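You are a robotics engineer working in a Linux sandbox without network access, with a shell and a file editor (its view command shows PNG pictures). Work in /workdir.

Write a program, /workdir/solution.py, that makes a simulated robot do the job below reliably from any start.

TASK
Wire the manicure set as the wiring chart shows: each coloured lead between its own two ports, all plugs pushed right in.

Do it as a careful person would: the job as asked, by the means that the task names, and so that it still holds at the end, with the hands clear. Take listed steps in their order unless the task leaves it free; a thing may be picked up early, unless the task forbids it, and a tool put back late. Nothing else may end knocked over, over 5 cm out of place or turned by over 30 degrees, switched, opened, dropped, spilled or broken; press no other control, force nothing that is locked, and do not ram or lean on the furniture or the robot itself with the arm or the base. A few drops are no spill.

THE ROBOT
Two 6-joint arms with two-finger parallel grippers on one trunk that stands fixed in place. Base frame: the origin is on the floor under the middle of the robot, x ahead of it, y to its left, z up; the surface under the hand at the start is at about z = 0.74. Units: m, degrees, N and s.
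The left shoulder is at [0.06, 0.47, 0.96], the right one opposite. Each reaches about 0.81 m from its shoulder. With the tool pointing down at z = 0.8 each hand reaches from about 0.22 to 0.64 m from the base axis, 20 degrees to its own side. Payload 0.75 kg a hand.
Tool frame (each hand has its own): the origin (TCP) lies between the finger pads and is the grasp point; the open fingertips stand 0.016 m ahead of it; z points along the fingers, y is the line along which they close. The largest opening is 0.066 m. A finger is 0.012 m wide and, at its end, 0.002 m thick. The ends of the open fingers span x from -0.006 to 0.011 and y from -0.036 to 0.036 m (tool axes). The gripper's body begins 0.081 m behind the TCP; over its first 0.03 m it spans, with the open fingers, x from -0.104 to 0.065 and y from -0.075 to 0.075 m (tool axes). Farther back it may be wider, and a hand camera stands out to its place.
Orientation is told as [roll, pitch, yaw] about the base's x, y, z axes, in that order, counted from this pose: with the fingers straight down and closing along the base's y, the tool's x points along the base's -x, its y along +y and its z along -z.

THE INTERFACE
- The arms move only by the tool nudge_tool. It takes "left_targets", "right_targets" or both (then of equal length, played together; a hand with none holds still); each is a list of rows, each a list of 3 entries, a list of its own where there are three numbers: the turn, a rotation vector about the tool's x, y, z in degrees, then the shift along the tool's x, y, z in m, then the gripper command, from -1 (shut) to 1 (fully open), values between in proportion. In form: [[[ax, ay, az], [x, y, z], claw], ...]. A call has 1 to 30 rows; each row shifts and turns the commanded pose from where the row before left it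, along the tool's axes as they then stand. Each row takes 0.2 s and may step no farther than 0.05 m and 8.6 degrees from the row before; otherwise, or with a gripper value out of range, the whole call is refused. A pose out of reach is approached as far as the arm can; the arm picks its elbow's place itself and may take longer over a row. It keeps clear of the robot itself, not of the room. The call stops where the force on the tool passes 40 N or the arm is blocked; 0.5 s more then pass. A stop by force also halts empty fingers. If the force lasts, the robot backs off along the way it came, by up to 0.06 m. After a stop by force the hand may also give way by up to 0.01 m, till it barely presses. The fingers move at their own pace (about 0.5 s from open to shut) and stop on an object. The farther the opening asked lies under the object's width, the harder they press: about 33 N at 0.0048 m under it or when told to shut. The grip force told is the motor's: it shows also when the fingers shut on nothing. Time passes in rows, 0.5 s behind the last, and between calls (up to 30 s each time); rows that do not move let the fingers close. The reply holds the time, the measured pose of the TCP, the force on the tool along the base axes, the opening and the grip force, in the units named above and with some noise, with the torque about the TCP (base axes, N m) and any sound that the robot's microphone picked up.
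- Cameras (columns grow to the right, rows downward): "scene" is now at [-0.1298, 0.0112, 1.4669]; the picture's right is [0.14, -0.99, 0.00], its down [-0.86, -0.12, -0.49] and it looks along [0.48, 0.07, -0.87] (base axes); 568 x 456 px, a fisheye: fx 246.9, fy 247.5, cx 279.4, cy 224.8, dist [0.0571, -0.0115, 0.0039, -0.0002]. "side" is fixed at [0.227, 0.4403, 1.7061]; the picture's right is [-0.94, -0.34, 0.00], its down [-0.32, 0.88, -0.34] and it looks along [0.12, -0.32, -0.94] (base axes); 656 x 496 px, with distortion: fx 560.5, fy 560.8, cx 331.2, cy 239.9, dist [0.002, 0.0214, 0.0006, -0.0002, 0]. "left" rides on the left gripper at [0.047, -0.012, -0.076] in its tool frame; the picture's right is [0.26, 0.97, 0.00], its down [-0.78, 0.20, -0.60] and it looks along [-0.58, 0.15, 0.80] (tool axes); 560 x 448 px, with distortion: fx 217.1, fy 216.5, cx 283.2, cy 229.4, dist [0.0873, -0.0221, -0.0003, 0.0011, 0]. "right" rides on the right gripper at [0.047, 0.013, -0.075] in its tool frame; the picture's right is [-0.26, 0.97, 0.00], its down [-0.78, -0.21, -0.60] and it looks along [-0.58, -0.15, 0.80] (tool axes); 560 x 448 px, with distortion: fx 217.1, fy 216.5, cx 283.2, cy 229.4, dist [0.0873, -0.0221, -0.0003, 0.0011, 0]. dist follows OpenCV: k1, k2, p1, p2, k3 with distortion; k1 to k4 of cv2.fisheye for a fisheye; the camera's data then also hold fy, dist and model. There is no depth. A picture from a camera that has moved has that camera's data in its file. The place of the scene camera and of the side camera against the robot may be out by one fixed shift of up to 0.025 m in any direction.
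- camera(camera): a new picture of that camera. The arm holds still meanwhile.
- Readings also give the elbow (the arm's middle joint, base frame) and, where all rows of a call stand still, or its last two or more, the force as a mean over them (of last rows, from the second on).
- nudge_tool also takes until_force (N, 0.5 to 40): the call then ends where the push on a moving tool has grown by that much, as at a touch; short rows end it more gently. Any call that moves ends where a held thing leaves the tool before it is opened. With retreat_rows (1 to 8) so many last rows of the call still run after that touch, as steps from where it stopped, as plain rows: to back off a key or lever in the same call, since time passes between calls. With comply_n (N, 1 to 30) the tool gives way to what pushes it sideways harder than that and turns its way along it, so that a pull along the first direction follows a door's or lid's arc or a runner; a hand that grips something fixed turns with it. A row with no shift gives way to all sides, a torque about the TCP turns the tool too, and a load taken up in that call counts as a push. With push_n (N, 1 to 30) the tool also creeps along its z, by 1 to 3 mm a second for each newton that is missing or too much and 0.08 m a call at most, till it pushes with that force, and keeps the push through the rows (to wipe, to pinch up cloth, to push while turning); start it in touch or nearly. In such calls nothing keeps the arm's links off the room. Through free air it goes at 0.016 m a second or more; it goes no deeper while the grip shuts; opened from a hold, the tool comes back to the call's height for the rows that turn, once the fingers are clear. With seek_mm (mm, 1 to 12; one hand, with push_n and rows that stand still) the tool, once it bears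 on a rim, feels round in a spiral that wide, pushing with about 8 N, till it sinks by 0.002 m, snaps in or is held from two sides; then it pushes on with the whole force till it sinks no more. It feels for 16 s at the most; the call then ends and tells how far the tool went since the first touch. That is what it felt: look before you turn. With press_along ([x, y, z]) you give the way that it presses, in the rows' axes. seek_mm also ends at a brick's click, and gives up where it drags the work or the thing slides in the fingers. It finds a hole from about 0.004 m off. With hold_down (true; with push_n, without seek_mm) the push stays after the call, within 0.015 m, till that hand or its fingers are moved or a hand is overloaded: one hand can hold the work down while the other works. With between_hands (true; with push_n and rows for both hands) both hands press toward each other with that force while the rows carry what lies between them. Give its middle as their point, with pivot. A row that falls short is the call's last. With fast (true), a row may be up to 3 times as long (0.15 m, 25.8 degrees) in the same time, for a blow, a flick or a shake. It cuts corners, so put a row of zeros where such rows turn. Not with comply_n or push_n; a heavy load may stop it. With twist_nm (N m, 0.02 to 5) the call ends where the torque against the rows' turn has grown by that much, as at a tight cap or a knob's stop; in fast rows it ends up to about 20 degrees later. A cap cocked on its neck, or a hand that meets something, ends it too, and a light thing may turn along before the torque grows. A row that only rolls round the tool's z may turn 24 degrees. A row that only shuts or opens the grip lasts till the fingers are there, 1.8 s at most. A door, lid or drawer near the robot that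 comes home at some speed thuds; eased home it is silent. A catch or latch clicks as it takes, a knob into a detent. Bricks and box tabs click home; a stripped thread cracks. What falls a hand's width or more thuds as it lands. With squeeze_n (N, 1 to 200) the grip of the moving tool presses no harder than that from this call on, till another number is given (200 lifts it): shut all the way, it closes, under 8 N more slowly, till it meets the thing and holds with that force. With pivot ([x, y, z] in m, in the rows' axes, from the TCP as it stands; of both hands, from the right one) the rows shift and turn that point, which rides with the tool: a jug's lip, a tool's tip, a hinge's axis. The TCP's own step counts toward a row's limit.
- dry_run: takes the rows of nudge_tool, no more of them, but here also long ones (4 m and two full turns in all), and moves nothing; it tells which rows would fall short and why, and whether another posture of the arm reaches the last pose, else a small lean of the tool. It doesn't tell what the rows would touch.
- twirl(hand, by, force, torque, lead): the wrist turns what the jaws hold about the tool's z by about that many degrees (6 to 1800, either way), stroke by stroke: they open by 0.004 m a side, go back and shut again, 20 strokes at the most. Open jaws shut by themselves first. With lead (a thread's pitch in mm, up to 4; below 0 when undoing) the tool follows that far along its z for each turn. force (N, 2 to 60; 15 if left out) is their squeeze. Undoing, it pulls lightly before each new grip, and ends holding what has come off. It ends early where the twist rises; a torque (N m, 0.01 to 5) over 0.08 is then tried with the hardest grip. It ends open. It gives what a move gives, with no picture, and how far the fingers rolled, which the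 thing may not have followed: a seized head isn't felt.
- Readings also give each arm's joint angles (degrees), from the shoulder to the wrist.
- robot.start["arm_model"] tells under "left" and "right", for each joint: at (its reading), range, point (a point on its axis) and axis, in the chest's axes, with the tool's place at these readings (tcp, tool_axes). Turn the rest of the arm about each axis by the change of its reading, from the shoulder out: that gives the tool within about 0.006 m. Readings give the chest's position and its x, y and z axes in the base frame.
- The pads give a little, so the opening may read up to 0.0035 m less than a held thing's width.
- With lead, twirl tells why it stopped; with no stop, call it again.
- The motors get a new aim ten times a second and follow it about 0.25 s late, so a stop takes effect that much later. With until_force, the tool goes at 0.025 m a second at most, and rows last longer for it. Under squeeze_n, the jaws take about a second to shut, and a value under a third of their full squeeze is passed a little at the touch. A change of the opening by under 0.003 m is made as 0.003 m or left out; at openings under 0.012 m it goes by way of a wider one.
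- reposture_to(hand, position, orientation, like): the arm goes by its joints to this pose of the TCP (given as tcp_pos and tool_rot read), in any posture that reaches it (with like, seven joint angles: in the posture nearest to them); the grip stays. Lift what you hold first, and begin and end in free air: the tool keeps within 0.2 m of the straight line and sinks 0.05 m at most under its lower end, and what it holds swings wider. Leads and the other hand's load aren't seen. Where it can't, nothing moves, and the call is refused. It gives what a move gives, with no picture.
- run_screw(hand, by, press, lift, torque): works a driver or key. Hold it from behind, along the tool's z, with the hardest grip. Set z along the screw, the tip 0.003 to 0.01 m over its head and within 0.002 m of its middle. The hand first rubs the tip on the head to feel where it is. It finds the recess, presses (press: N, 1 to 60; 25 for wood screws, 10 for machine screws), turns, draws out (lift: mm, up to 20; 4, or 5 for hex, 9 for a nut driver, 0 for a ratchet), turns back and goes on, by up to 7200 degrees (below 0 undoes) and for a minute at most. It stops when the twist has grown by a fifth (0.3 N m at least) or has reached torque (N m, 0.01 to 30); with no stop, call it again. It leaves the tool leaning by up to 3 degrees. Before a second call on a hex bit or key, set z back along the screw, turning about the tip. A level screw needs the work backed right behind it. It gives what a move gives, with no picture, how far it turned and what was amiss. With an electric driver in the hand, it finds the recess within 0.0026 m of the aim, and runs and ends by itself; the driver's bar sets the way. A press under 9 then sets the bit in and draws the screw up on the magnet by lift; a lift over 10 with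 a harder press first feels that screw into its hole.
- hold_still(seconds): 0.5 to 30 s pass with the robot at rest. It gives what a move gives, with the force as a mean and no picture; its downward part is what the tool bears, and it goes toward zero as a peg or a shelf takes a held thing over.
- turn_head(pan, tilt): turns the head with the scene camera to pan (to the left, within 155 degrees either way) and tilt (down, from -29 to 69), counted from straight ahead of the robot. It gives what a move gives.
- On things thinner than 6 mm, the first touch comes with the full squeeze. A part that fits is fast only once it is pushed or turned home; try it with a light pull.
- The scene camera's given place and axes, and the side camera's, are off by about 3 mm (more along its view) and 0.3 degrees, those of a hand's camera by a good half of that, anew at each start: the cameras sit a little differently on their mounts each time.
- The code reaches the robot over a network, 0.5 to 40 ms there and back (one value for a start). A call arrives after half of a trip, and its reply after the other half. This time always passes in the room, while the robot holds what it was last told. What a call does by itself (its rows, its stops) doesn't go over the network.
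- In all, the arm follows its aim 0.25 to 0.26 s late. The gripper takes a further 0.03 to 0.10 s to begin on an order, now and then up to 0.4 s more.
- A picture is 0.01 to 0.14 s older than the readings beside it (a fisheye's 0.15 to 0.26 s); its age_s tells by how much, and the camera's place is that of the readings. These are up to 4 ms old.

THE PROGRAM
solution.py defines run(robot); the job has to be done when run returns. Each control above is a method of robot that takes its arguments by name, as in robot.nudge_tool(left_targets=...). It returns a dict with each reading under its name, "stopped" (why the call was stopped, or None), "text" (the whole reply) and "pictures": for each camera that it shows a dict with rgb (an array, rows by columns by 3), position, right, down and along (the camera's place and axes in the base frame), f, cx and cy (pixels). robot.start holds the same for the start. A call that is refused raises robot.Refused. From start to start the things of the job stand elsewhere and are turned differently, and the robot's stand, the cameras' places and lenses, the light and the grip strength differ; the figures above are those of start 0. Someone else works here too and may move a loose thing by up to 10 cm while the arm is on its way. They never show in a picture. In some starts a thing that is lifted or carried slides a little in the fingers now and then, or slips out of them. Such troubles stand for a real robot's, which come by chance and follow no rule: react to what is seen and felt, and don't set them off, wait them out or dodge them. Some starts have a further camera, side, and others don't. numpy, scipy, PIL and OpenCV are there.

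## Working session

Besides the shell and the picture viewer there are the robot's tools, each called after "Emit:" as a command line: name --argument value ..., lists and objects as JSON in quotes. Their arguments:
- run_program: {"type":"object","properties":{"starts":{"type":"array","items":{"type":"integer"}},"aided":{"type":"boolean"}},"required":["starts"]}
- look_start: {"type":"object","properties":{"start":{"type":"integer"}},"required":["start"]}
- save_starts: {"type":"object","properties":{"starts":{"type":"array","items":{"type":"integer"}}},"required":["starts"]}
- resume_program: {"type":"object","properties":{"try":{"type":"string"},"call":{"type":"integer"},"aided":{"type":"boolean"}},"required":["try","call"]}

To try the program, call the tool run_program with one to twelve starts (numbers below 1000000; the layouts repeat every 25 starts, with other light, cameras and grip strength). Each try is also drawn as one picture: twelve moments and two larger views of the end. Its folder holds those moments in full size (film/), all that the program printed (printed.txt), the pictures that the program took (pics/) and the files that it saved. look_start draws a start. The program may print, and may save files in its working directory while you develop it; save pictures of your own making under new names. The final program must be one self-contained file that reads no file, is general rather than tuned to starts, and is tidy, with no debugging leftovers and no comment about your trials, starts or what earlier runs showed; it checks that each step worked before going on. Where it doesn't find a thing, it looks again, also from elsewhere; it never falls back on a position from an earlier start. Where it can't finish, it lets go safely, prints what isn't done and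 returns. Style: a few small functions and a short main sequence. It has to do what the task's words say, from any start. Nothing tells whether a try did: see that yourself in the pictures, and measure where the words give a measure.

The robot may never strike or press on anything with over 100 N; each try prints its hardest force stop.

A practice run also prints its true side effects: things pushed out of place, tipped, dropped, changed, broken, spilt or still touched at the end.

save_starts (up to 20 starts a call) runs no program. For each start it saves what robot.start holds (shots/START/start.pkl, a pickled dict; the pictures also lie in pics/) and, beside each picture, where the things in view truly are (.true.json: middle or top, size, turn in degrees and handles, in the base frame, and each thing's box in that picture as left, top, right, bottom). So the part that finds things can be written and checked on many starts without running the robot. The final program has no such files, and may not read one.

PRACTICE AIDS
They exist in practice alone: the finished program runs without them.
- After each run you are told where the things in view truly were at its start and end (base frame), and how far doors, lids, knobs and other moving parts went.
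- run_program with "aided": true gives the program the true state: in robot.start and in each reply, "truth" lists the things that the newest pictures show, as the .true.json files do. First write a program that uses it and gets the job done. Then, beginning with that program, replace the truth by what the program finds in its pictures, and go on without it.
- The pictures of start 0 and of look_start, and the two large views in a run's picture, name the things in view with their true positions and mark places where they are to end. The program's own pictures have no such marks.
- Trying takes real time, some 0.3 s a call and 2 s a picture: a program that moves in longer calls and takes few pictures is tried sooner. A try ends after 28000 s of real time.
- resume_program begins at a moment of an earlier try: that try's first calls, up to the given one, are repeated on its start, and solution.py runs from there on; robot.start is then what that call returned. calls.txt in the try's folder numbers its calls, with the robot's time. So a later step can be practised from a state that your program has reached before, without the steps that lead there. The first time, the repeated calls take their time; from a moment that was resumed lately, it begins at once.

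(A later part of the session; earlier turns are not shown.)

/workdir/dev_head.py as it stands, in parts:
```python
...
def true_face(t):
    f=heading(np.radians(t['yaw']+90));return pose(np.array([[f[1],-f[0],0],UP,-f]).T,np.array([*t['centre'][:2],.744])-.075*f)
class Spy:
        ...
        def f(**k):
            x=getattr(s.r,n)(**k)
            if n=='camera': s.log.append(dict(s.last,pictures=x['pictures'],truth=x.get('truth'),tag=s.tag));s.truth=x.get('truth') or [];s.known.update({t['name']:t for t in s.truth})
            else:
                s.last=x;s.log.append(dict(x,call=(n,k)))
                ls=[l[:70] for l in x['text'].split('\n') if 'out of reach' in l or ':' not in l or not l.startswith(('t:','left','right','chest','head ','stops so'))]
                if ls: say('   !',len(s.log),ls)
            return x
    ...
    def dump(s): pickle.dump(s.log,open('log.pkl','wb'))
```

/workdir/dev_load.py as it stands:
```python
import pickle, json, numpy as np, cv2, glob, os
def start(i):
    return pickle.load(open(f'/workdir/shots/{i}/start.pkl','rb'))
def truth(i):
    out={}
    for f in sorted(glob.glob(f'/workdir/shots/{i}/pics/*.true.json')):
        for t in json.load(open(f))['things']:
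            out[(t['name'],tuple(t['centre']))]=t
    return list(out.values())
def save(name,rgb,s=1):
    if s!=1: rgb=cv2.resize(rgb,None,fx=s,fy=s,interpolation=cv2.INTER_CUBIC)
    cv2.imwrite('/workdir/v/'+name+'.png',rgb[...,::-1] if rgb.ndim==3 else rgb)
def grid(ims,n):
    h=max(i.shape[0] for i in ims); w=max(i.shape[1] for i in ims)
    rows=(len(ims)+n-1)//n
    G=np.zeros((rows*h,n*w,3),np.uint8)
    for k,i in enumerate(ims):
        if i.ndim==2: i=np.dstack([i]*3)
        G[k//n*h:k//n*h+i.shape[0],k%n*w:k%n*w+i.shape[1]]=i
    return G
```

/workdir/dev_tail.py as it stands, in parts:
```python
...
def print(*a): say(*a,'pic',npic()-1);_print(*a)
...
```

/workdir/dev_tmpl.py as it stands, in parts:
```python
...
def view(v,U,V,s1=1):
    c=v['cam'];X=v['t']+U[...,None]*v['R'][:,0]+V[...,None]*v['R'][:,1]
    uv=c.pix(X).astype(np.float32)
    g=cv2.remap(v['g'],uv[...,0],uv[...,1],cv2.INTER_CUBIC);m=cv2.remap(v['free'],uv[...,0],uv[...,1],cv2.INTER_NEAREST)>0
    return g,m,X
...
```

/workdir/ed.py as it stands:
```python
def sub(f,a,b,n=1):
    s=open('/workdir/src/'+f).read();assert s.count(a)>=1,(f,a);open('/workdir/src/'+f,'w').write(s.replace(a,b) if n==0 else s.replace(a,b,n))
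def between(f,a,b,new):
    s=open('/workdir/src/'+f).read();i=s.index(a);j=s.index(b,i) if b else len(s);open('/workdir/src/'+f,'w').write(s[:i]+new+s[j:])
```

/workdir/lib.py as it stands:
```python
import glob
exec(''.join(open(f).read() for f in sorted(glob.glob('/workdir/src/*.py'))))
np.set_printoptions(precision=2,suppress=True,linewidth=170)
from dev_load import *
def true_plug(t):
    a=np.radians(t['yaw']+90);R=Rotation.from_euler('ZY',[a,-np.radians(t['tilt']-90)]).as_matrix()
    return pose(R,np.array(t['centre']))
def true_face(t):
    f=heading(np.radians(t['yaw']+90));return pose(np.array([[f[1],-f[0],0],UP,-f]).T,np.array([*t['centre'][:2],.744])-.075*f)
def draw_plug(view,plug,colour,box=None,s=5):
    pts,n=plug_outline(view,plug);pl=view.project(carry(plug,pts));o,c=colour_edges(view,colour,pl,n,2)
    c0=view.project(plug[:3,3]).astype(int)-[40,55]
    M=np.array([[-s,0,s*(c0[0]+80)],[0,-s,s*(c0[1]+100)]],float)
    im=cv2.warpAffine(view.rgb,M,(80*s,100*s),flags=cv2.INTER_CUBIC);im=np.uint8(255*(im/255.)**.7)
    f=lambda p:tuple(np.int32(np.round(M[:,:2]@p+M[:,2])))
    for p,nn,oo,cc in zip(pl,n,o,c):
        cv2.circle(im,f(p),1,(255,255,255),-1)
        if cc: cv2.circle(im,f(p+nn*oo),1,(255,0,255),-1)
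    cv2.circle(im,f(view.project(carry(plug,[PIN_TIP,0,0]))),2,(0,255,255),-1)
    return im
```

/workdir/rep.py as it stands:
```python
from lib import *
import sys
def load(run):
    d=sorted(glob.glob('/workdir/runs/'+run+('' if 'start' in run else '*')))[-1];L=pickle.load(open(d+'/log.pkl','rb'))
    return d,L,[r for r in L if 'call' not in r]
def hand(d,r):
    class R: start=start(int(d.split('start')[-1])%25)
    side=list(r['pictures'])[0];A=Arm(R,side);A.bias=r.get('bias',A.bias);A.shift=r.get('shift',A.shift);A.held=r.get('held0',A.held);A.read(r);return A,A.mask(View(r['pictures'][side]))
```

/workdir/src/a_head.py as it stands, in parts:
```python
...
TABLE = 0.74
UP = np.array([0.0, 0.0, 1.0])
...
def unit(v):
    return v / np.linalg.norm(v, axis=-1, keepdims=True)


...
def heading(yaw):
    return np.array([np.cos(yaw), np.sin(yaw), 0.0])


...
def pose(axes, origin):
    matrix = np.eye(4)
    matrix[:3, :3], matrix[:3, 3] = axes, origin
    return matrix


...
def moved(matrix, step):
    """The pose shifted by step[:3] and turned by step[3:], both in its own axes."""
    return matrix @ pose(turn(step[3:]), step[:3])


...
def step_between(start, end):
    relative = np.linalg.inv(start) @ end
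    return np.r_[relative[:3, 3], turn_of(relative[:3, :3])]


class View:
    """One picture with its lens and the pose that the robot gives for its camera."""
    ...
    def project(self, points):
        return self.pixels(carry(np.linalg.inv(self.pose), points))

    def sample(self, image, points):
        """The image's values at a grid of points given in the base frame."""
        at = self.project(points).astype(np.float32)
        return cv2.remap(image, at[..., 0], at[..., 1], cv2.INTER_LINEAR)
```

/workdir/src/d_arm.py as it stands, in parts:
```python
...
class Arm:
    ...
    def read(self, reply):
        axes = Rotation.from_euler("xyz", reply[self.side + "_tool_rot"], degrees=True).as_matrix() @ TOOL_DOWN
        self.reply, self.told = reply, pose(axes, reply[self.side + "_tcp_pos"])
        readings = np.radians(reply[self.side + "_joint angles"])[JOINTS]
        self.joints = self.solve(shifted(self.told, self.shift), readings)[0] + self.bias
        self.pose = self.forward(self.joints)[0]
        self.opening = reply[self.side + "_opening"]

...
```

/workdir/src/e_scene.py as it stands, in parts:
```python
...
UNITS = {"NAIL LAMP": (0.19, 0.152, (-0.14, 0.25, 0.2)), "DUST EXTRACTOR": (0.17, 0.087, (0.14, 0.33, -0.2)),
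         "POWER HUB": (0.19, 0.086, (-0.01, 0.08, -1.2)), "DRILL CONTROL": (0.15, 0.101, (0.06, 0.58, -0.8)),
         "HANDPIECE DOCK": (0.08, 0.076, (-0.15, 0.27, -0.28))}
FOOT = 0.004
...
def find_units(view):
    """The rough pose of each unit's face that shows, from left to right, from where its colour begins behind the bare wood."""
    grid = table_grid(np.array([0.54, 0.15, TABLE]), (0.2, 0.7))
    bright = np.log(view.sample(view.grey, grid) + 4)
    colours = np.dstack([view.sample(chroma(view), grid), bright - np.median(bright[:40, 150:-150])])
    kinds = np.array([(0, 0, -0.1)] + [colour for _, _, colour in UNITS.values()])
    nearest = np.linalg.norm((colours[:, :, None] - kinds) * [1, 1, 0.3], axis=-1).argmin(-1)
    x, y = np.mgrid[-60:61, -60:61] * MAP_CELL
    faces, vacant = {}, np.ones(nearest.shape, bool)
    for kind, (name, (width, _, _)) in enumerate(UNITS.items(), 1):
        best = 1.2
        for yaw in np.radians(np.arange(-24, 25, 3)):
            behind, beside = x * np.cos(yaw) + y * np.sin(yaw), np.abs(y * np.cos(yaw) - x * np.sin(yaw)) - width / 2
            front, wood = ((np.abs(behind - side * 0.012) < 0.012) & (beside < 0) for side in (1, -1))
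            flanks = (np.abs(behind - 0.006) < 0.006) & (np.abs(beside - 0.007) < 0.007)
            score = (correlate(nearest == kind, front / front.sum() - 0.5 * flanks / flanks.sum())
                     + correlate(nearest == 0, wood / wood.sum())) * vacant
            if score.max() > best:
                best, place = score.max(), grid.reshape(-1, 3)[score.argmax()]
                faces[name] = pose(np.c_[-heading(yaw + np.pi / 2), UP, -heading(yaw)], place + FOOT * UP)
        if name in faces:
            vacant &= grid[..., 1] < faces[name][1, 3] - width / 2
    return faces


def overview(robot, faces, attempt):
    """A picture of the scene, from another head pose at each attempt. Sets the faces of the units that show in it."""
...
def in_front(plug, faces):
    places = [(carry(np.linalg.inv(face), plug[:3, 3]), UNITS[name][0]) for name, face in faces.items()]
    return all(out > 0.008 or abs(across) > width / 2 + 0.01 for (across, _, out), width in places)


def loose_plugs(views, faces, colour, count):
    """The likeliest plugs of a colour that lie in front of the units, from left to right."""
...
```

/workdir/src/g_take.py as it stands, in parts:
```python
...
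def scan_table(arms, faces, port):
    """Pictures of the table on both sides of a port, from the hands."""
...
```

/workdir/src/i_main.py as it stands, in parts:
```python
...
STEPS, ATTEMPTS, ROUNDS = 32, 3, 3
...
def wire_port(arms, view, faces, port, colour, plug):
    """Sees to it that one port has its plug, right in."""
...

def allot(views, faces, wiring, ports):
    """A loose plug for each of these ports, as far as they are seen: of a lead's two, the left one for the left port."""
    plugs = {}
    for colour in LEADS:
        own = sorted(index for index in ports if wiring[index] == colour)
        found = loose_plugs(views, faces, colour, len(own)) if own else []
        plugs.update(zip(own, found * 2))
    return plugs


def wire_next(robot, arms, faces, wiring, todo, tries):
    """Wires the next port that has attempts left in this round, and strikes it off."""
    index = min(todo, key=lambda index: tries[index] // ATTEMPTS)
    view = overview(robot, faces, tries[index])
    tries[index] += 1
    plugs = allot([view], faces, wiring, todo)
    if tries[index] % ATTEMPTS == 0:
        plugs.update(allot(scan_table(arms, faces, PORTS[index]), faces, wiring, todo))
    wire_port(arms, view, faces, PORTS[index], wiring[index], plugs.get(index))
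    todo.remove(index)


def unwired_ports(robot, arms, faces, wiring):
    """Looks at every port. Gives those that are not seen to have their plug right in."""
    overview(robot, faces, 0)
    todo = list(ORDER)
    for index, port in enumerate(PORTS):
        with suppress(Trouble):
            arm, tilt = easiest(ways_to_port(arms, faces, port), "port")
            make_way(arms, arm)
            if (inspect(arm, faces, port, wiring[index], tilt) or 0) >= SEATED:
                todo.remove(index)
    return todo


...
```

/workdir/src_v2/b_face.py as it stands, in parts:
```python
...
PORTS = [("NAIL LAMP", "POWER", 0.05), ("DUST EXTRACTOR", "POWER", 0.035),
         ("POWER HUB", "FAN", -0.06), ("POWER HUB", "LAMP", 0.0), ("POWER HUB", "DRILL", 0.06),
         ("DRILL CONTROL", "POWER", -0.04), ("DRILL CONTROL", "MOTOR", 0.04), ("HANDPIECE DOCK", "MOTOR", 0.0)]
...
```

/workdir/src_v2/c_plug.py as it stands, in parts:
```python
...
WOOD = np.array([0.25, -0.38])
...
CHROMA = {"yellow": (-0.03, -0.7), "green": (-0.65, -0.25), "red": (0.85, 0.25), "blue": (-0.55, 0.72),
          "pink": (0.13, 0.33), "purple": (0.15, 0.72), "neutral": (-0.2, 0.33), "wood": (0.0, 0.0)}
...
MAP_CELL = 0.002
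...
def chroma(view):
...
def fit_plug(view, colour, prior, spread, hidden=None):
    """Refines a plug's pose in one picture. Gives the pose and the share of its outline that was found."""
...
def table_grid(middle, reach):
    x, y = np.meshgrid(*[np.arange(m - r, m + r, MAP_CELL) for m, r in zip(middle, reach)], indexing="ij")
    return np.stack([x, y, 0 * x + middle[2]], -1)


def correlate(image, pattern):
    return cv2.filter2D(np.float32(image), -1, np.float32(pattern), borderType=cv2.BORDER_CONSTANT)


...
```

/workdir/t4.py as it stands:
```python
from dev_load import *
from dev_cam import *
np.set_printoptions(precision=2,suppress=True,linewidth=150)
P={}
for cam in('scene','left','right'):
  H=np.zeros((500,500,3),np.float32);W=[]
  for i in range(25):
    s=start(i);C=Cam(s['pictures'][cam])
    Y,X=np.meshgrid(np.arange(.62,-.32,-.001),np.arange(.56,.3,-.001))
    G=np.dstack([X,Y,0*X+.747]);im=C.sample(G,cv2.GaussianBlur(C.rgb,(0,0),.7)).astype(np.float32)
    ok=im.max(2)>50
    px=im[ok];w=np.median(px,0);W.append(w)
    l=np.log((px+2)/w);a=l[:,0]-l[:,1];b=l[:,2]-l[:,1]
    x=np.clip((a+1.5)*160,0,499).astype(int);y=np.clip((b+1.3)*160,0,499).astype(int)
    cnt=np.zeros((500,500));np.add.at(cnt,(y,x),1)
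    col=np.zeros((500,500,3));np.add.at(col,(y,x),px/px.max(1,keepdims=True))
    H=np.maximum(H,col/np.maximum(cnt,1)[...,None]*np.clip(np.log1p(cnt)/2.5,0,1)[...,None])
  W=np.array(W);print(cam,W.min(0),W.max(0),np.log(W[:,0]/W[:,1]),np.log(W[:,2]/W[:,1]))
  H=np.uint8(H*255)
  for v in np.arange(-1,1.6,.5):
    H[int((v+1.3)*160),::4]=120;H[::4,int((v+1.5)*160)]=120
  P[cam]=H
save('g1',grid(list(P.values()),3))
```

View /workdir/v/g1.png

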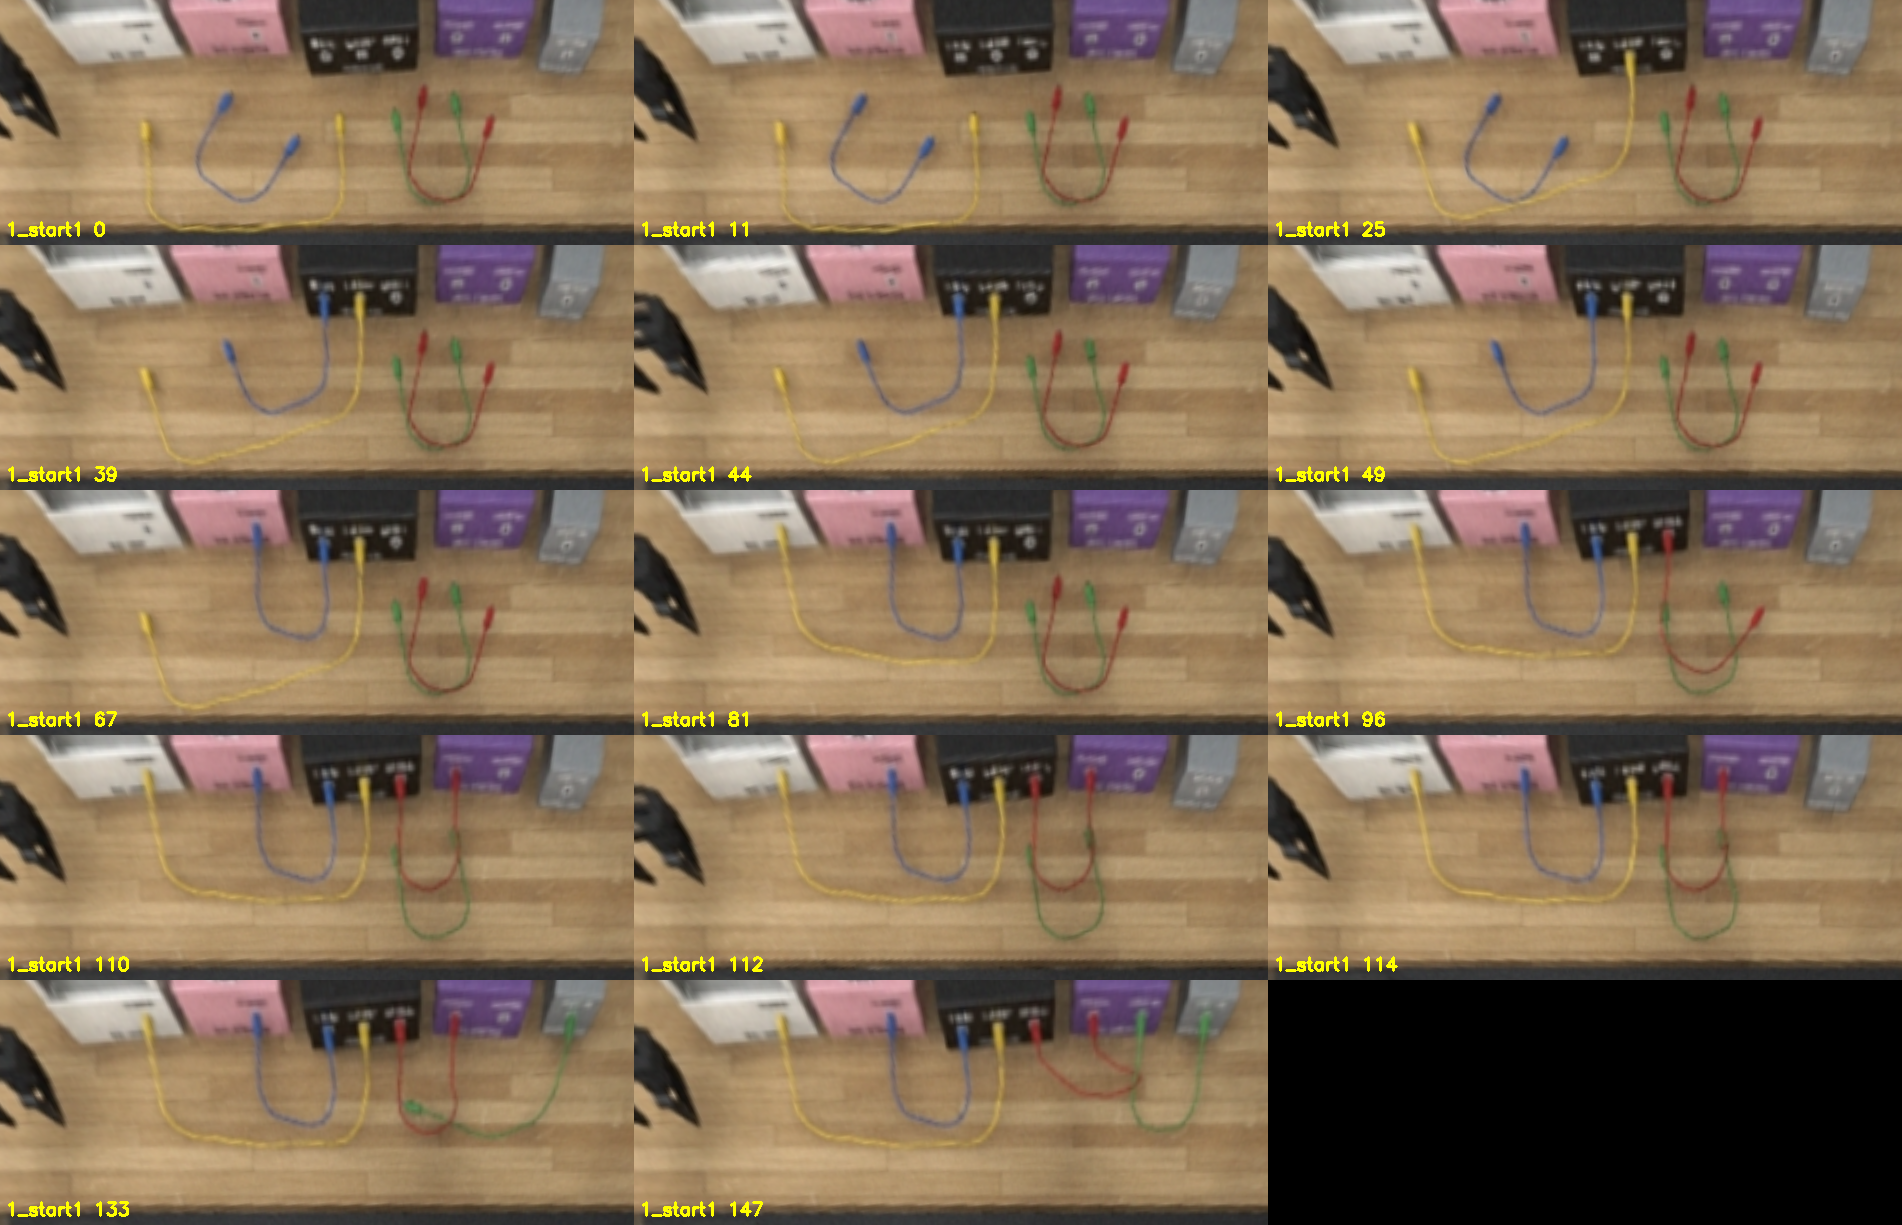

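```bash
cd /workdir && cat > t1.py <<'E'
from rep import *
import glob
for run in sorted(glob.glob('runs/021_*')):
    d,L,P=load(run[5:]);print(run)
    E=[]
    for k,r in enumerate(P):
        if 'scene' in r['pictures']:
            v=View(r['pictures']['scene']);f=find_units(v);T={t['name']:t for t in r['truth']}
            E.append([np.r_[(f[n]-true_face(T[n.lower()]))[:2,3]*1e3] if n in f and n.lower() in T else [np.nan]*2 for n in UNITS])
    E=np.array(E)
    print(' dy',*[ '%s..%s'%(round(np.nanmin(E[:,i,1])),round(np.nanmax(E[:,i,1]))) for i in range(5)],' dx',*[ '%s..%s'%(round(np.nanmin(E[:,i,0])),round(np.nanmax(E[:,i,0]))) for i in range(5)],'nan',np.isnan(E).sum()//2)
    if 'start1' == run[9:]: print(E[:,2].T)
E
python3 t1.py
```

```text
runs/021_start0/workdir/t1.py:11: RuntimeWarning: All-NaN slice encountered
  print(' dy',*[ '%s..%s'%(round(np.nanmin(E[:,i,1])),round(np.nanmax(E[:,i,1]))) for i in range(5)],' dx',*[ '%s..%s'%(round(np.nanmin(E[:,i,0])),round(np.nanmax(E[:,i,0]))) for i in range(5)],'nan',np.isnan(E).sum()//2)
Traceback (most recent call last):
  File "/workdir/t1.py", line 11, in <module>
    print(' dy',*[ '%s..%s'%(round(np.nanmin(E[:,i,1])),round(np.nanmax(E[:,i,1]))) for i in range(5)],' dx',*[ '%s..%s'%(round(np.nanmin(E[:,i,0])),round(np.nanmax(E[:,i,0]))) for i in range(5)],'nan',np.isnan(E).sum()//2)
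                             ~~~~~^^^^^^^^^^^^^^^^^^^^^
ValueError: cannot convert float NaN to integer
```

```bash
cd /workdir && cat > t1.py <<'E'
from rep import *
import glob,warnings;warnings.simplefilter('ignore')
for run in sorted(glob.glob('runs/021_*')):
    d,L,P=load(run[5:]);print(run)
    E=[];T={}
    for r in P[::-1]: T.update({t['name']:t for t in r['truth'] or []})
    for k,r in enumerate(P):
        T.update({t['name']:t for t in r['truth'] or []})
        if 'scene' in r['pictures']:
            v=View(r['pictures']['scene']);f=find_units(v)
            E.append([np.r_[(f[n]-true_face(T[n.lower()]))[:2,3]*1e3] if n in f and n.lower() in T else [np.nan]*2 for n in UNITS])
    E=np.array(E)
    print(' dy',*[ '%.0f..%.0f'%((np.nanmin(E[:,i,1])),(np.nanmax(E[:,i,1]))) for i in range(5)],' dx',*[ '%.0f..%.0f'%((np.nanmin(E[:,i,0])),(np.nanmax(E[:,i,0]))) for i in range(5)],'nan',np.isnan(E).sum()//2)
    if 'start1' == run[9:]: print(E[:,2].T.round())
E
python3 t1.py
```

```text
runs/021_start0
 dy 13..15 9..11 -35..1 -8..-3 -11..-7  dx 14..16 12..15 14..16 12..15 13..15 nan 0
runs/021_start1
 dy 15..19 7..11 -40..5 -9..-5 -15..-7  dx 11..14 9..12 14..20 11..15 12..16 nan 0
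[[ 16.  14.  14.  16.  16.  14.  16.  16.  16.  14.  20.  18.  16.  18.]
 [  3.   5.  -0. -38. -40. -36. -36. -36. -38. -38. -40. -38. -36. -38.]]
runs/021_start12
 dy 25..29 17..21 -22..54 1..5 -4..3  dx 14..18 13..16 16..20 15..18 17..20 nan 0
runs/021_start2
 dy 15..19 5..10 -37..-1 -7..-3 -12..-10  dx 29..30 25..28 27..30 23..26 24..26 nan 0
runs/021_start3
 dy 17..23 8..20 -37..7 -32..-0 -8..-4  dx 16..19 13..17 16..23 3..16 15..17 nan 0
runs/021_start8
 dy 16..21 8..15 -33..-0 -10..-1 -12..-10  dx 17..18 16..18 18..20 15..19 18..22 nan 0
```

```bash
cd /workdir && cat > t2.py <<'E'
from rep import *
ims=[]
for run,k in [('021_start1',0),('021_start1',39),('021_start1',147),('021_start12',0),('021_start12',-9),('021_start3',-9)]:
    d,L,P=load(run);view=View(P[k]['pictures']['scene'])
    grid_ = table_grid(np.array([0.54, 0.15, TABLE]), (0.2, 0.7))
    bright = np.log(view.sample(view.grey, grid_) + 4)
    colours = np.dstack([view.sample(chroma(view), grid_), bright - np.median(bright[:40, 150:-150])])
    kinds = np.array([(0, 0, -0.1)] + [colour for _, _, colour in UNITS.values()])
    nearest = np.linalg.norm((colours[:, :, None] - kinds) * [1, 1, 0.3], axis=-1).argmin(-1)
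    pal=np.uint8([(190,150,100),(255,255,255),(255,130,180),(0,0,0),(130,60,200),(120,130,140)])
    ims.append(np.vstack([view.sample(view.rgb,grid_)[::-1,::-1][60:160,50:-50],pal[nearest][::-1,::-1][60:160,50:-50]]))
save('g1',grid(ims,2))
E
python3 t2.py
```

```text
(no output)
```

View /workdir/v/g1.png

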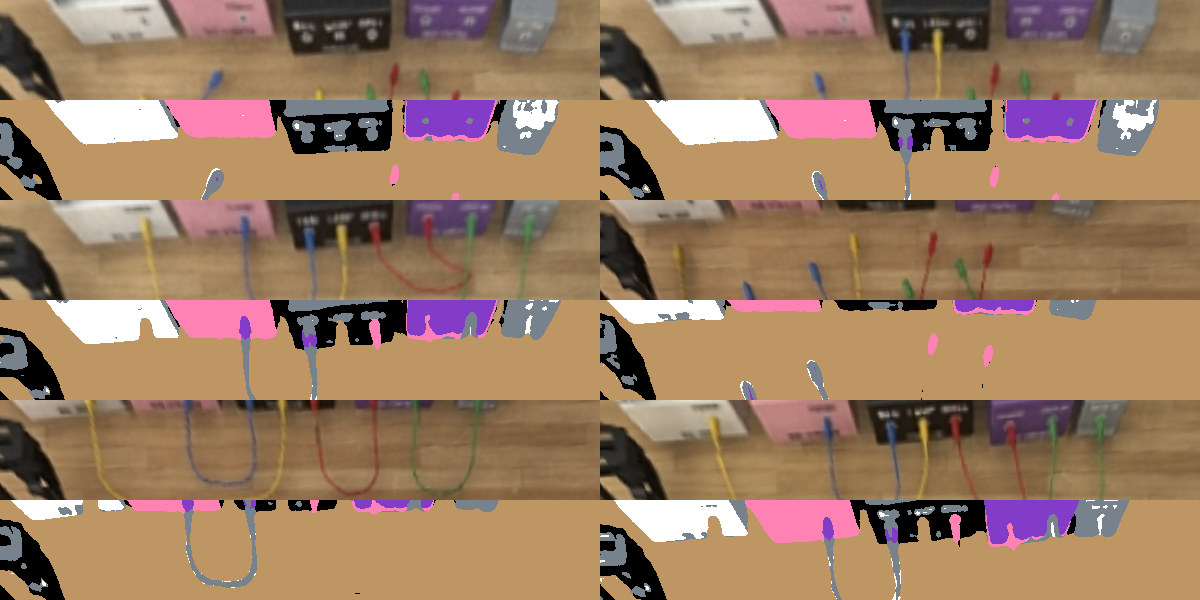

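```bash
cd /workdir && cat > t3.py <<'E'
from rep import *
import glob,warnings;warnings.simplefilter('ignore')
import pickle,os
if not os.path.exists('scn.pkl'):
    S=[]
    for run in sorted(glob.glob('runs/021_*')+glob.glob('runs/019_*')):
        d,L,P=load(run[5:]);T={}
        for r in P[::-1]: T.update({t['name']:t for t in r['truth'] or []})
        for k,r in enumerate(P):
            T.update({t['name']:t for t in r['truth'] or []})
            if 'scene' in r['pictures']: S.append((run,k,r['pictures']['scene'],dict(T)))
    pickle.dump(S,open('scn.pkl','wb'))
S=pickle.load(open('scn.pkl','rb'))
def fu(view,n,fl):
    grid = table_grid(np.array([0.54, 0.15, TABLE]), (0.2, 0.7))
    bright = np.log(view.sample(view.grey, grid) + 4)
    colours = np.dstack([view.sample(chroma(view), grid), bright - np.median(bright[:40, 150:-150])])
    kinds = np.array([(0, 0, -0.1)] + [colour for _, _, colour in UNITS.values()])
    nearest = np.linalg.norm((colours[:, :, None] - kinds) * [1, 1, 0.3], axis=-1).argmin(-1)
    x, y = np.mgrid[-60:61, -60:61] * MAP_CELL
    faces, vacant = {}, np.ones(nearest.shape, bool)
    for kind, (name, (width, _, _)) in enumerate(UNITS.items(), 1):
        best = 1.2
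        own=cv2.morphologyEx(cv2.morphologyEx(np.uint8(nearest==kind),cv2.MORPH_OPEN,np.ones((1,fl))),cv2.MORPH_CLOSE,np.ones((1,n)))
        for yaw in np.radians(np.arange(-24, 25, 3)):
            behind, beside = x * np.cos(yaw) + y * np.sin(yaw), np.abs(y * np.cos(yaw) - x * np.sin(yaw)) - width / 2
            front, wood = ((np.abs(behind - side * 0.012) < 0.012) & (beside < 0) for side in (1, -1))
            flanks = (np.abs(behind - 0.006) < 0.006) & (np.abs(beside - 0.007) < 0.007)
            score = (correlate(own, front / front.sum() - 0.5 * flanks / flanks.sum())
                     + correlate(nearest == 0, wood / wood.sum())) * vacant
            if score.max() > best:
                best, place = score.max(), grid.reshape(-1, 3)[score.argmax()]
                faces[name] = pose(np.c_[-heading(yaw + np.pi / 2), UP, -heading(yaw)], place + FOOT * UP)
        if name in faces:
            vacant &= grid[..., 1] < faces[name][1, 3] - width / 2
    return faces
S=[s for s in S if '021' in s[0]][::2];print(len(S))
for n,fl in [(1,1),(15,1),(21,1),(21,5)]:
    E=np.array([[np.r_[(f[m]-true_face(T[m.lower()]))[:2,3]*1e3] if m in f and m.lower() in T else [np.nan]*2 for m in UNITS] for f,T in [(fu(View(p),n,fl),T) for _,_,p,T in S]])
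    E-=np.nanmedian(E,axis=1,keepdims=True)
    print(n,fl,' dy',*[ '%.0f..%.0f'%((np.nanmin(E[:,i,1])),(np.nanmax(E[:,i,1]))) for i in range(5)],' dx',*[ '%.0f..%.0f'%((np.nanmin(E[:,i,0])),(np.nanmax(E[:,i,0]))) for i in range(5)],'nan',np.isnan(E).sum()//2)
E
time python3 t3.py
```

```text
39
1 1  dy 12..28 3..22 -33..0 -29..0 -14..0  dx -2..4 -4..1 0..8 -13..1 -4..4 nan 0
15 1  dy 9..26 0..18 -34..31 -25..0 -18..0  dx -3..4 -4..1 -2..10 -9..3 -4..4 nan 0
21 1  dy 9..26 0..17 -29..31 -25..0 -19..0  dx -2..4 -4..1 -2..3 -9..3 -4..4 nan 0
21 5  dy 11..26 1..15 -29..0 -25..-1 -19..0  dx -2..4 -4..1 0..3 -8..3 -4..3 nan 0
real	4m16.288s
user	4m8.011s
sys	0m2.667s
```

```bash
cd /workdir && python3 - <<'E'
s=open('t3.py').read()
i=s.index("S=[s for s in S if '021'")
s=s[:i]+'''
S=[s for s in S if '021' in s[0]][::2];ims=[]
for run,k,p,T in S:
    v=View(p);f=fu(v,21,5);E=np.array([(f[m]-true_face(T[m.lower()]))[:2,3]*1e3 for m in UNITS])
    e=E[2,1]-(E[1,1]+E[4,1])/2
    if abs(e)>10:
        print(run,k,E[:,1].round())
        g=table_grid(np.array([0.56, 0.0, TABLE]), (0.09, 0.3));ims.append(cv2.resize(v.sample(v.rgb,g)[::-1,::-1],None,fx=2,fy=2))
save('g1',grid(ims[:6],2))
'''
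open('t4.py','w').write(s)
E
python3 t4.py
```

```text
runs/021_start3 103 [ 23.  12. -33. -28.  -4.]
```

```bash
cd /workdir && python3 - <<'E'
from ed import *
sub('e_scene.py','''        best = 1.2
''','''        best, own = 1.2, cv2.morphologyEx(np.uint8(nearest == kind), cv2.MORPH_OPEN, np.ones((1, 5)))
        own = cv2.morphologyEx(own, cv2.MORPH_CLOSE, np.ones((1, 21)))
''')
sub('e_scene.py','correlate(nearest == kind, front','correlate(own, front')
sub('e_scene.py','width / 2 + 0.01 for','width / 2 + 0.025 for')
between('i_main.py','def allot','def unwired_ports','''def wire_next(robot, arms, faces, wiring, todo, tries):
    """Wires the next port that has attempts left in this round, and strikes it off."""
    index = min(todo, key=lambda index: tries[index] // ATTEMPTS)
    port, colour, view = PORTS[index], wiring[index], overview(robot, faces, tries[index])
    tries[index] += 1
    ends = sorted(other for other in todo if wiring[other] == colour)
    plugs = loose_plugs([view], faces, colour, len(ends))
    if len(plugs) < len(ends) or tries[index] % ATTEMPTS == 0:
        plugs = max(loose_plugs(scan_table(arms, faces, port), faces, colour, len(ends)), plugs, key=len)
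    wire_port(arms, view, faces, port, colour, dict(zip(ends, plugs * 2)).get(index))
    todo.remove(index)


''')
E
python3 brief.py 021_start12 021_start2 021_start8| cut -c1-200
```

```text
== 021_start12
cal left True [-0.0 0.1 -0.3 -2.1 0.0 2.6] [10.8 9.8 0.2]
cal right True [0.0 0.4 0.6 -1.5 0.4 0.4] [13.7 10.7 8.3]
3 yellow call 24 pic 10 | l18(1.2) r-20 e78 w33 lined T push 2 stops 1  snap  None 9.9
2 blue call 68 pic 24 |  [] lined  push 0 stops 0    None Trouble: the blue plug is not in the fingers pic 27
2 blue call 88 pic 29 |  [] lined  push 0 stops 0    None Trouble: the blue plug is not in the fingers pic 32
2 blue call 117 pic 37 |  [] lined  push 0 stops 0    None Trouble: the blue plug is not in the fingers pic 40
1 blue call 137 pic 42 | l18(1.1) r-0 e93 w33 lined T push 2 stops 0  snap  None 9.5
0 yellow call 180 pic 56 | l18(0.7) r10 e97 w33 lined T push 3 stops 2  snap  None 10.3
4 red call 227 pic 71 | l18(1.7) r-30 e73 w31 lined T push 2 stops 1  snap  None 9.1
5 red call 271 pic 85 | r18(-1.4) r30 e48 w38 lined T push 4 stops 5  snap  None 10.1
7 green call 325 pic 101 | r18(-1.2) r10 e82 w34 lined T push 3 stops 0 crowded snap  None 9.6
6 green call 377 pic 116 |  [] lined  push 0 stops 0 crowded   None Trouble: the green plug is not in the fingers pic 119
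6 green call 402 pic 121 | r18(-0.8) r20 e66 w34 lined T push 2 stops 1 crowded snap  None 10.5
2 blue call 451 pic 135 |  [] lined  push 0 stops 0    None Trouble: the blue plug is not in the fingers pic 138
2 blue call 471 pic 140 | l18(0.7) r-10 e83 w35 lined T push 2 stops 1  snap  None 9.0 10.2 10.2 9.0 9.5 7.9 9.7 10.4 9.5
4 red call 533 pic 163 |  [] lined  push 0 stops 0    8.1 10.3 9.5 9.1 9.5 7.7 9.8 10.9 9.6
4 red call 567 pic 177 |  r-10 e67 w38 lined  push 2 stops 0    7.9 9.5 10.5 9.5 9.0 9.3 9.7 9.6 10.3 9.6
== 021_start2
cal left True [0.0 0.2 -0.2 -0.7 -2.9 2.5] [13.6 6.4 -0.1]
cal right True [-0.1 0.1 0.5 2.2 1.0 -0.7] [33.3 -9.9 9.6]
3 yellow call 28 pic 12 | l18(1.4) r-20 e71 w35 lined T push 3 stops 2  snap  None 10.1
2 blue call 75 pic 27 | l24(1.5) r-10 e81 w33 lined T push 2 stops 1  snap  None 9.4
1 blue call 119 pic 41 | l18(1.6) r-0 e91 w37 lined T push 2 stops 0  snap  None 10.0
0 yellow call 163 pic 55 | l18(0.4) r10 e105 w33 lined T push 2 stops 1  snap  None 10.0
4 red call 206 pic 69 | r24(-5.0) r20 e58 w37 lined T push 2 stops 4  snap  None 9.4
5 red call 253 pic 83 | r18(-3.8) r10 e75 w39 lined T push 2 stops 2  snap  None 9.7
7 green call 299 pic 97 | r18(-4.1) r0 e99 w34 lined T push 2 stops 1 crowded snap  None 9.8
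6 green call 348 pic 111 |  [] lined  push 0 stops 0 crowded   None Trouble: the green plug is not in the fingers pic 114
6 green call 373 pic 116 | r18(-0.6) r0 e87 w37 lined T push 2 stops 1 crowded snap  None 10.7 8.3 10.4 9.4 8.2 9.8 9.6 9.9 9.3
== 021_start8
cal left True [-0.1 0.1 -0.2 2.1 0.4 -2.5] [18.1 15.9 -2.4]
cal right True [0.0 0.0 0.5 -0.5 2.1 2.5] [27.1 -7.4 5.0]
3 yellow call 28 pic 12 | l24(2.9) r-20 e70 w32 lined T push 2 stops 1  snap  None 9.9
2 blue call 71 pic 26 | l18(4.6) r-20 e78 w32 lined T push 2 stops 0  snap  None 9.2
1 blue call 115 pic 40 | l18(2.7) r-0 e85 w41 lined T push 3 stops 5    None Trouble: the blue plug is not in the fingers pic 53
1 blue call 168 pic 55 | l18(1.5) r-0 e83 w40 lined FT push 2 stops 1  snap  None 9.3
0 yellow call 221 pic 73 | l18(2.2) r10 e95 w38 lined T push 2 stops 0  snap  None 10.1
4 red call 265 pic 87 | r18(-2.7) r30 e53 w37 lined T push 2 stops 2  snap  None 8.3
5 red call 311 pic 101 | r18(-1.8) r20 e74 w29 lined FT push 3 stops 0  snap  None 9.5
7 green call 370 pic 120 | r18(-0.9) r0 e84 w44 lined T push 2 stops 0 crowded snap  None 9.7
6 green call 418 pic 134 | r18(-1.2) r10 e77 w39 lined TT push 6 stops 4  snap  None 10.4 10.3 9.4 9.7 9.7 8.4 9.3 10.2 9.7
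```

```bash
cd /workdir && cat > t5.py <<'E'
from rep import *
ims=[]
for run,k,c,tilt in [('021_start12',27,'blue',18),('021_start12',32,'blue',18),('021_start12',46,'blue',18),('021_start12',119,'green',18),('021_start2',114,'green',18),('021_start8',53,'blue',18)]:
    d,L,P=load(run);r=P[k];A,v=hand(d,r)
    def bf(points): return (points[:, 0] > -0.006) & (points[:, 1] * A.sign < -0.003)
    fits=[fit_plug(v,c,moved(A.pose@A.held,[s,0,0,0,0,0]),[0.004, 0.002, 0.003, 0.01, 0.12, 0.02],bf) for s in (0,-.006,.006,-.012,.012)]
    print(run,k,[round(f[1],2) for f in fits],[round(step_between(A.pose@A.held,f[0])[0]*1e3,1) for f in fits],A.opening)
    p=max(fits,key=lambda f:f[1])[0];ims.append(draw_plug(v,p,c))
    at=v.project(p[:3,3]).astype(int);print('   rgb',v.rgb[at[1]-2:at[1]+3,at[0]-2:at[0]+3].mean((0,1)))
save('g1',grid(ims,3))
E
python3 t5.py
```

```text
021_start12 27 [np.float64(0.2), np.float64(0.1), np.float64(0.17), np.float64(0.08), np.float64(0.03)] [np.float64(-0.5), np.float64(-6.5), np.float64(1.5), np.float64(-11.5), np.float64(9.4)] 0.0124
   rgb [21.4  26.04 34.52]
021_start12 32 [np.float64(0.19), np.float64(0.1), np.float64(0.12), np.float64(0.07), np.float64(0.02)] [np.float64(0.2), np.float64(-7.0), np.float64(3.8), np.float64(-10.8), np.float64(10.8)] 0.0124
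   rgb [24.8  28.92 38.04]
021_start12 46 [np.float64(0.5), np.float64(0.27), np.float64(0.52), np.float64(0.18), np.float64(0.15)] [np.float64(-0.2), np.float64(-4.2), np.float64(0.2), np.float64(-10.6), np.float64(6.6)] 0.0126
   rgb [29.64 36.88 53.52]
021_start12 119 [np.float64(0.06), np.float64(0.13), np.float64(0.09), np.float64(0.12), np.float64(0.09)] [np.float64(-0.6), np.float64(-6.2), np.float64(7.2), np.float64(-12.0), np.float64(10.0)] 0.0129
   rgb [42.88 58.24 34.92]
021_start2 114 [np.float64(0.11), np.float64(0.19), np.float64(0.07), np.float64(0.38), np.float64(0.07)] [np.float64(-4.7), np.float64(-8.4), np.float64(9.1), np.float64(-11.2), np.float64(13.1)] 0.0126
   rgb [50.12 70.36 41.2 ]
021_start8 53 [np.float64(0.21), np.float64(0.09), np.float64(0.19), np.float64(0.08), np.float64(0.14)] [np.float64(1.2), np.float64(-9.8), np.float64(2.8), np.float64(-13.2), np.float64(7.7)] 0.0126
   rgb [21.36 32.32 46.96]
```

View /workdir/v/g1.png

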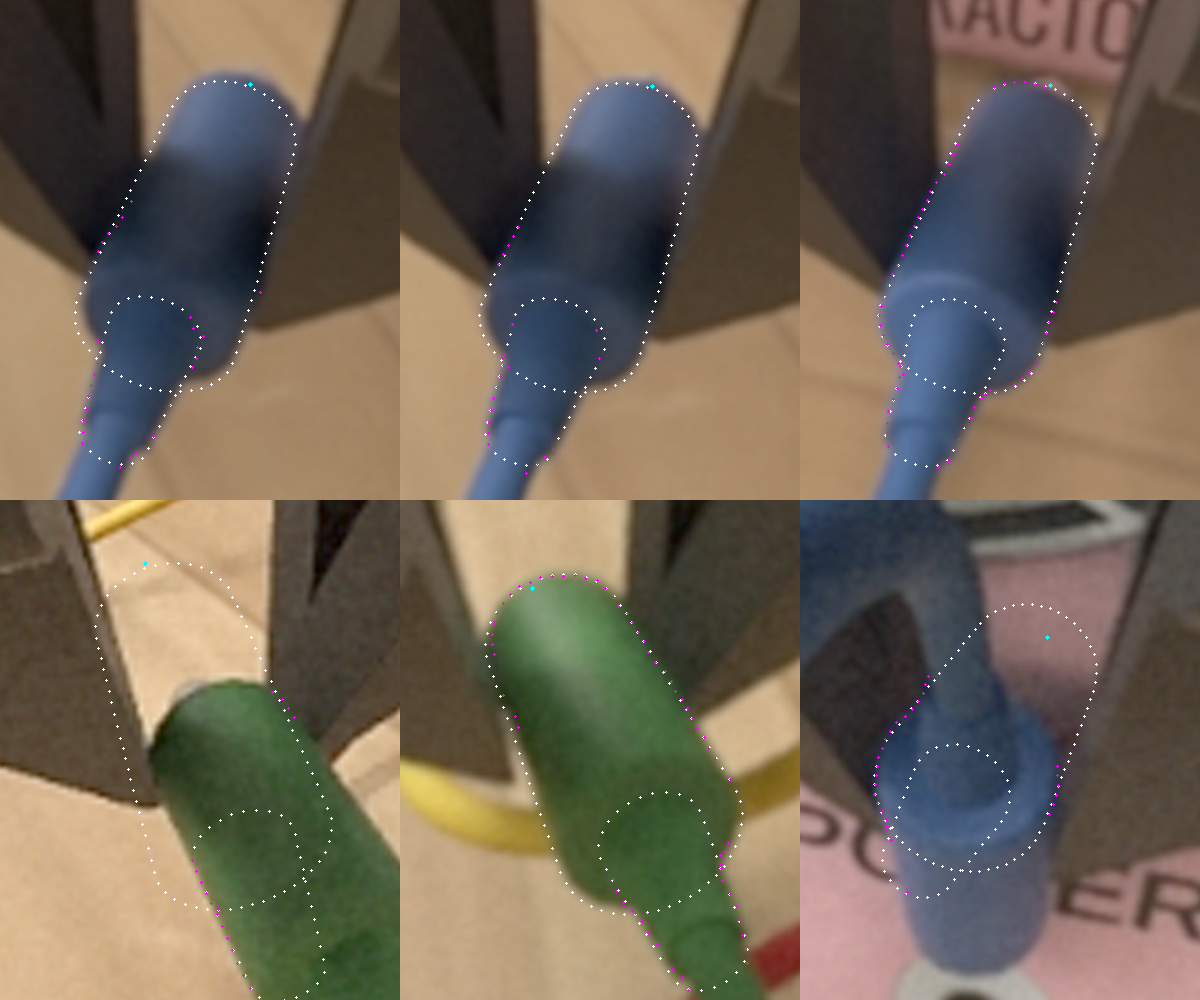

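```bash
cd /workdir && cat > t6.py <<'E'
from rep import *
ims=[]
for run,k in [('021_start12',27),('021_start12',46),('021_start12',52),('021_start8',50),('021_start1',36),('021_start2',37)]:
    d,L,P=load(run);r=P[k];A,v=hand(d,r)
    base=np.array(CHROMA['neutral']);way=np.array(CHROMA['blue'])-base;off=chroma(v)-base
    al=off@way/(way@way);asd=off@unit(np.array([-way[1],way[0]]))
    c0=v.project((A.pose@A.held)[:3,3]).astype(int);sl=np.s_[c0[1]-55:c0[1]+45,c0[0]-40:c0[0]+40]
    f=lambda a,lo,hi:cv2.applyColorMap(np.uint8(np.clip((a[sl]-lo)/(hi-lo),0,1)*255),cv2.COLORMAP_JET)[...,::-1]
    ims.append(cv2.resize(np.vstack([v.rgb[sl][::-1,::-1],f(al,-1,1)[::-1,::-1],f(asd,-.3,.3)[::-1,::-1]]),None,fx=3,fy=3))
    smooth = np.log(cv2.GaussianBlur(np.float32(v.rgb), (0, 0), 0.6) + 4);print(run,k,(np.float32(smooth[..., ::2] - smooth[..., 1:2] - WOOD)-chroma(v))[0,0])
save('g1',grid(ims,6))
E
python3 t6.py
```

```text
021_start12 27 [-0.07  0.16]
021_start12 46 [0.01 0.01]
021_start12 52 [0. 0.]
021_start8 50 [-0.06  0.03]
021_start1 36 [-0.06  0.09]
021_start2 37 [ 0.04 -0.03]
```

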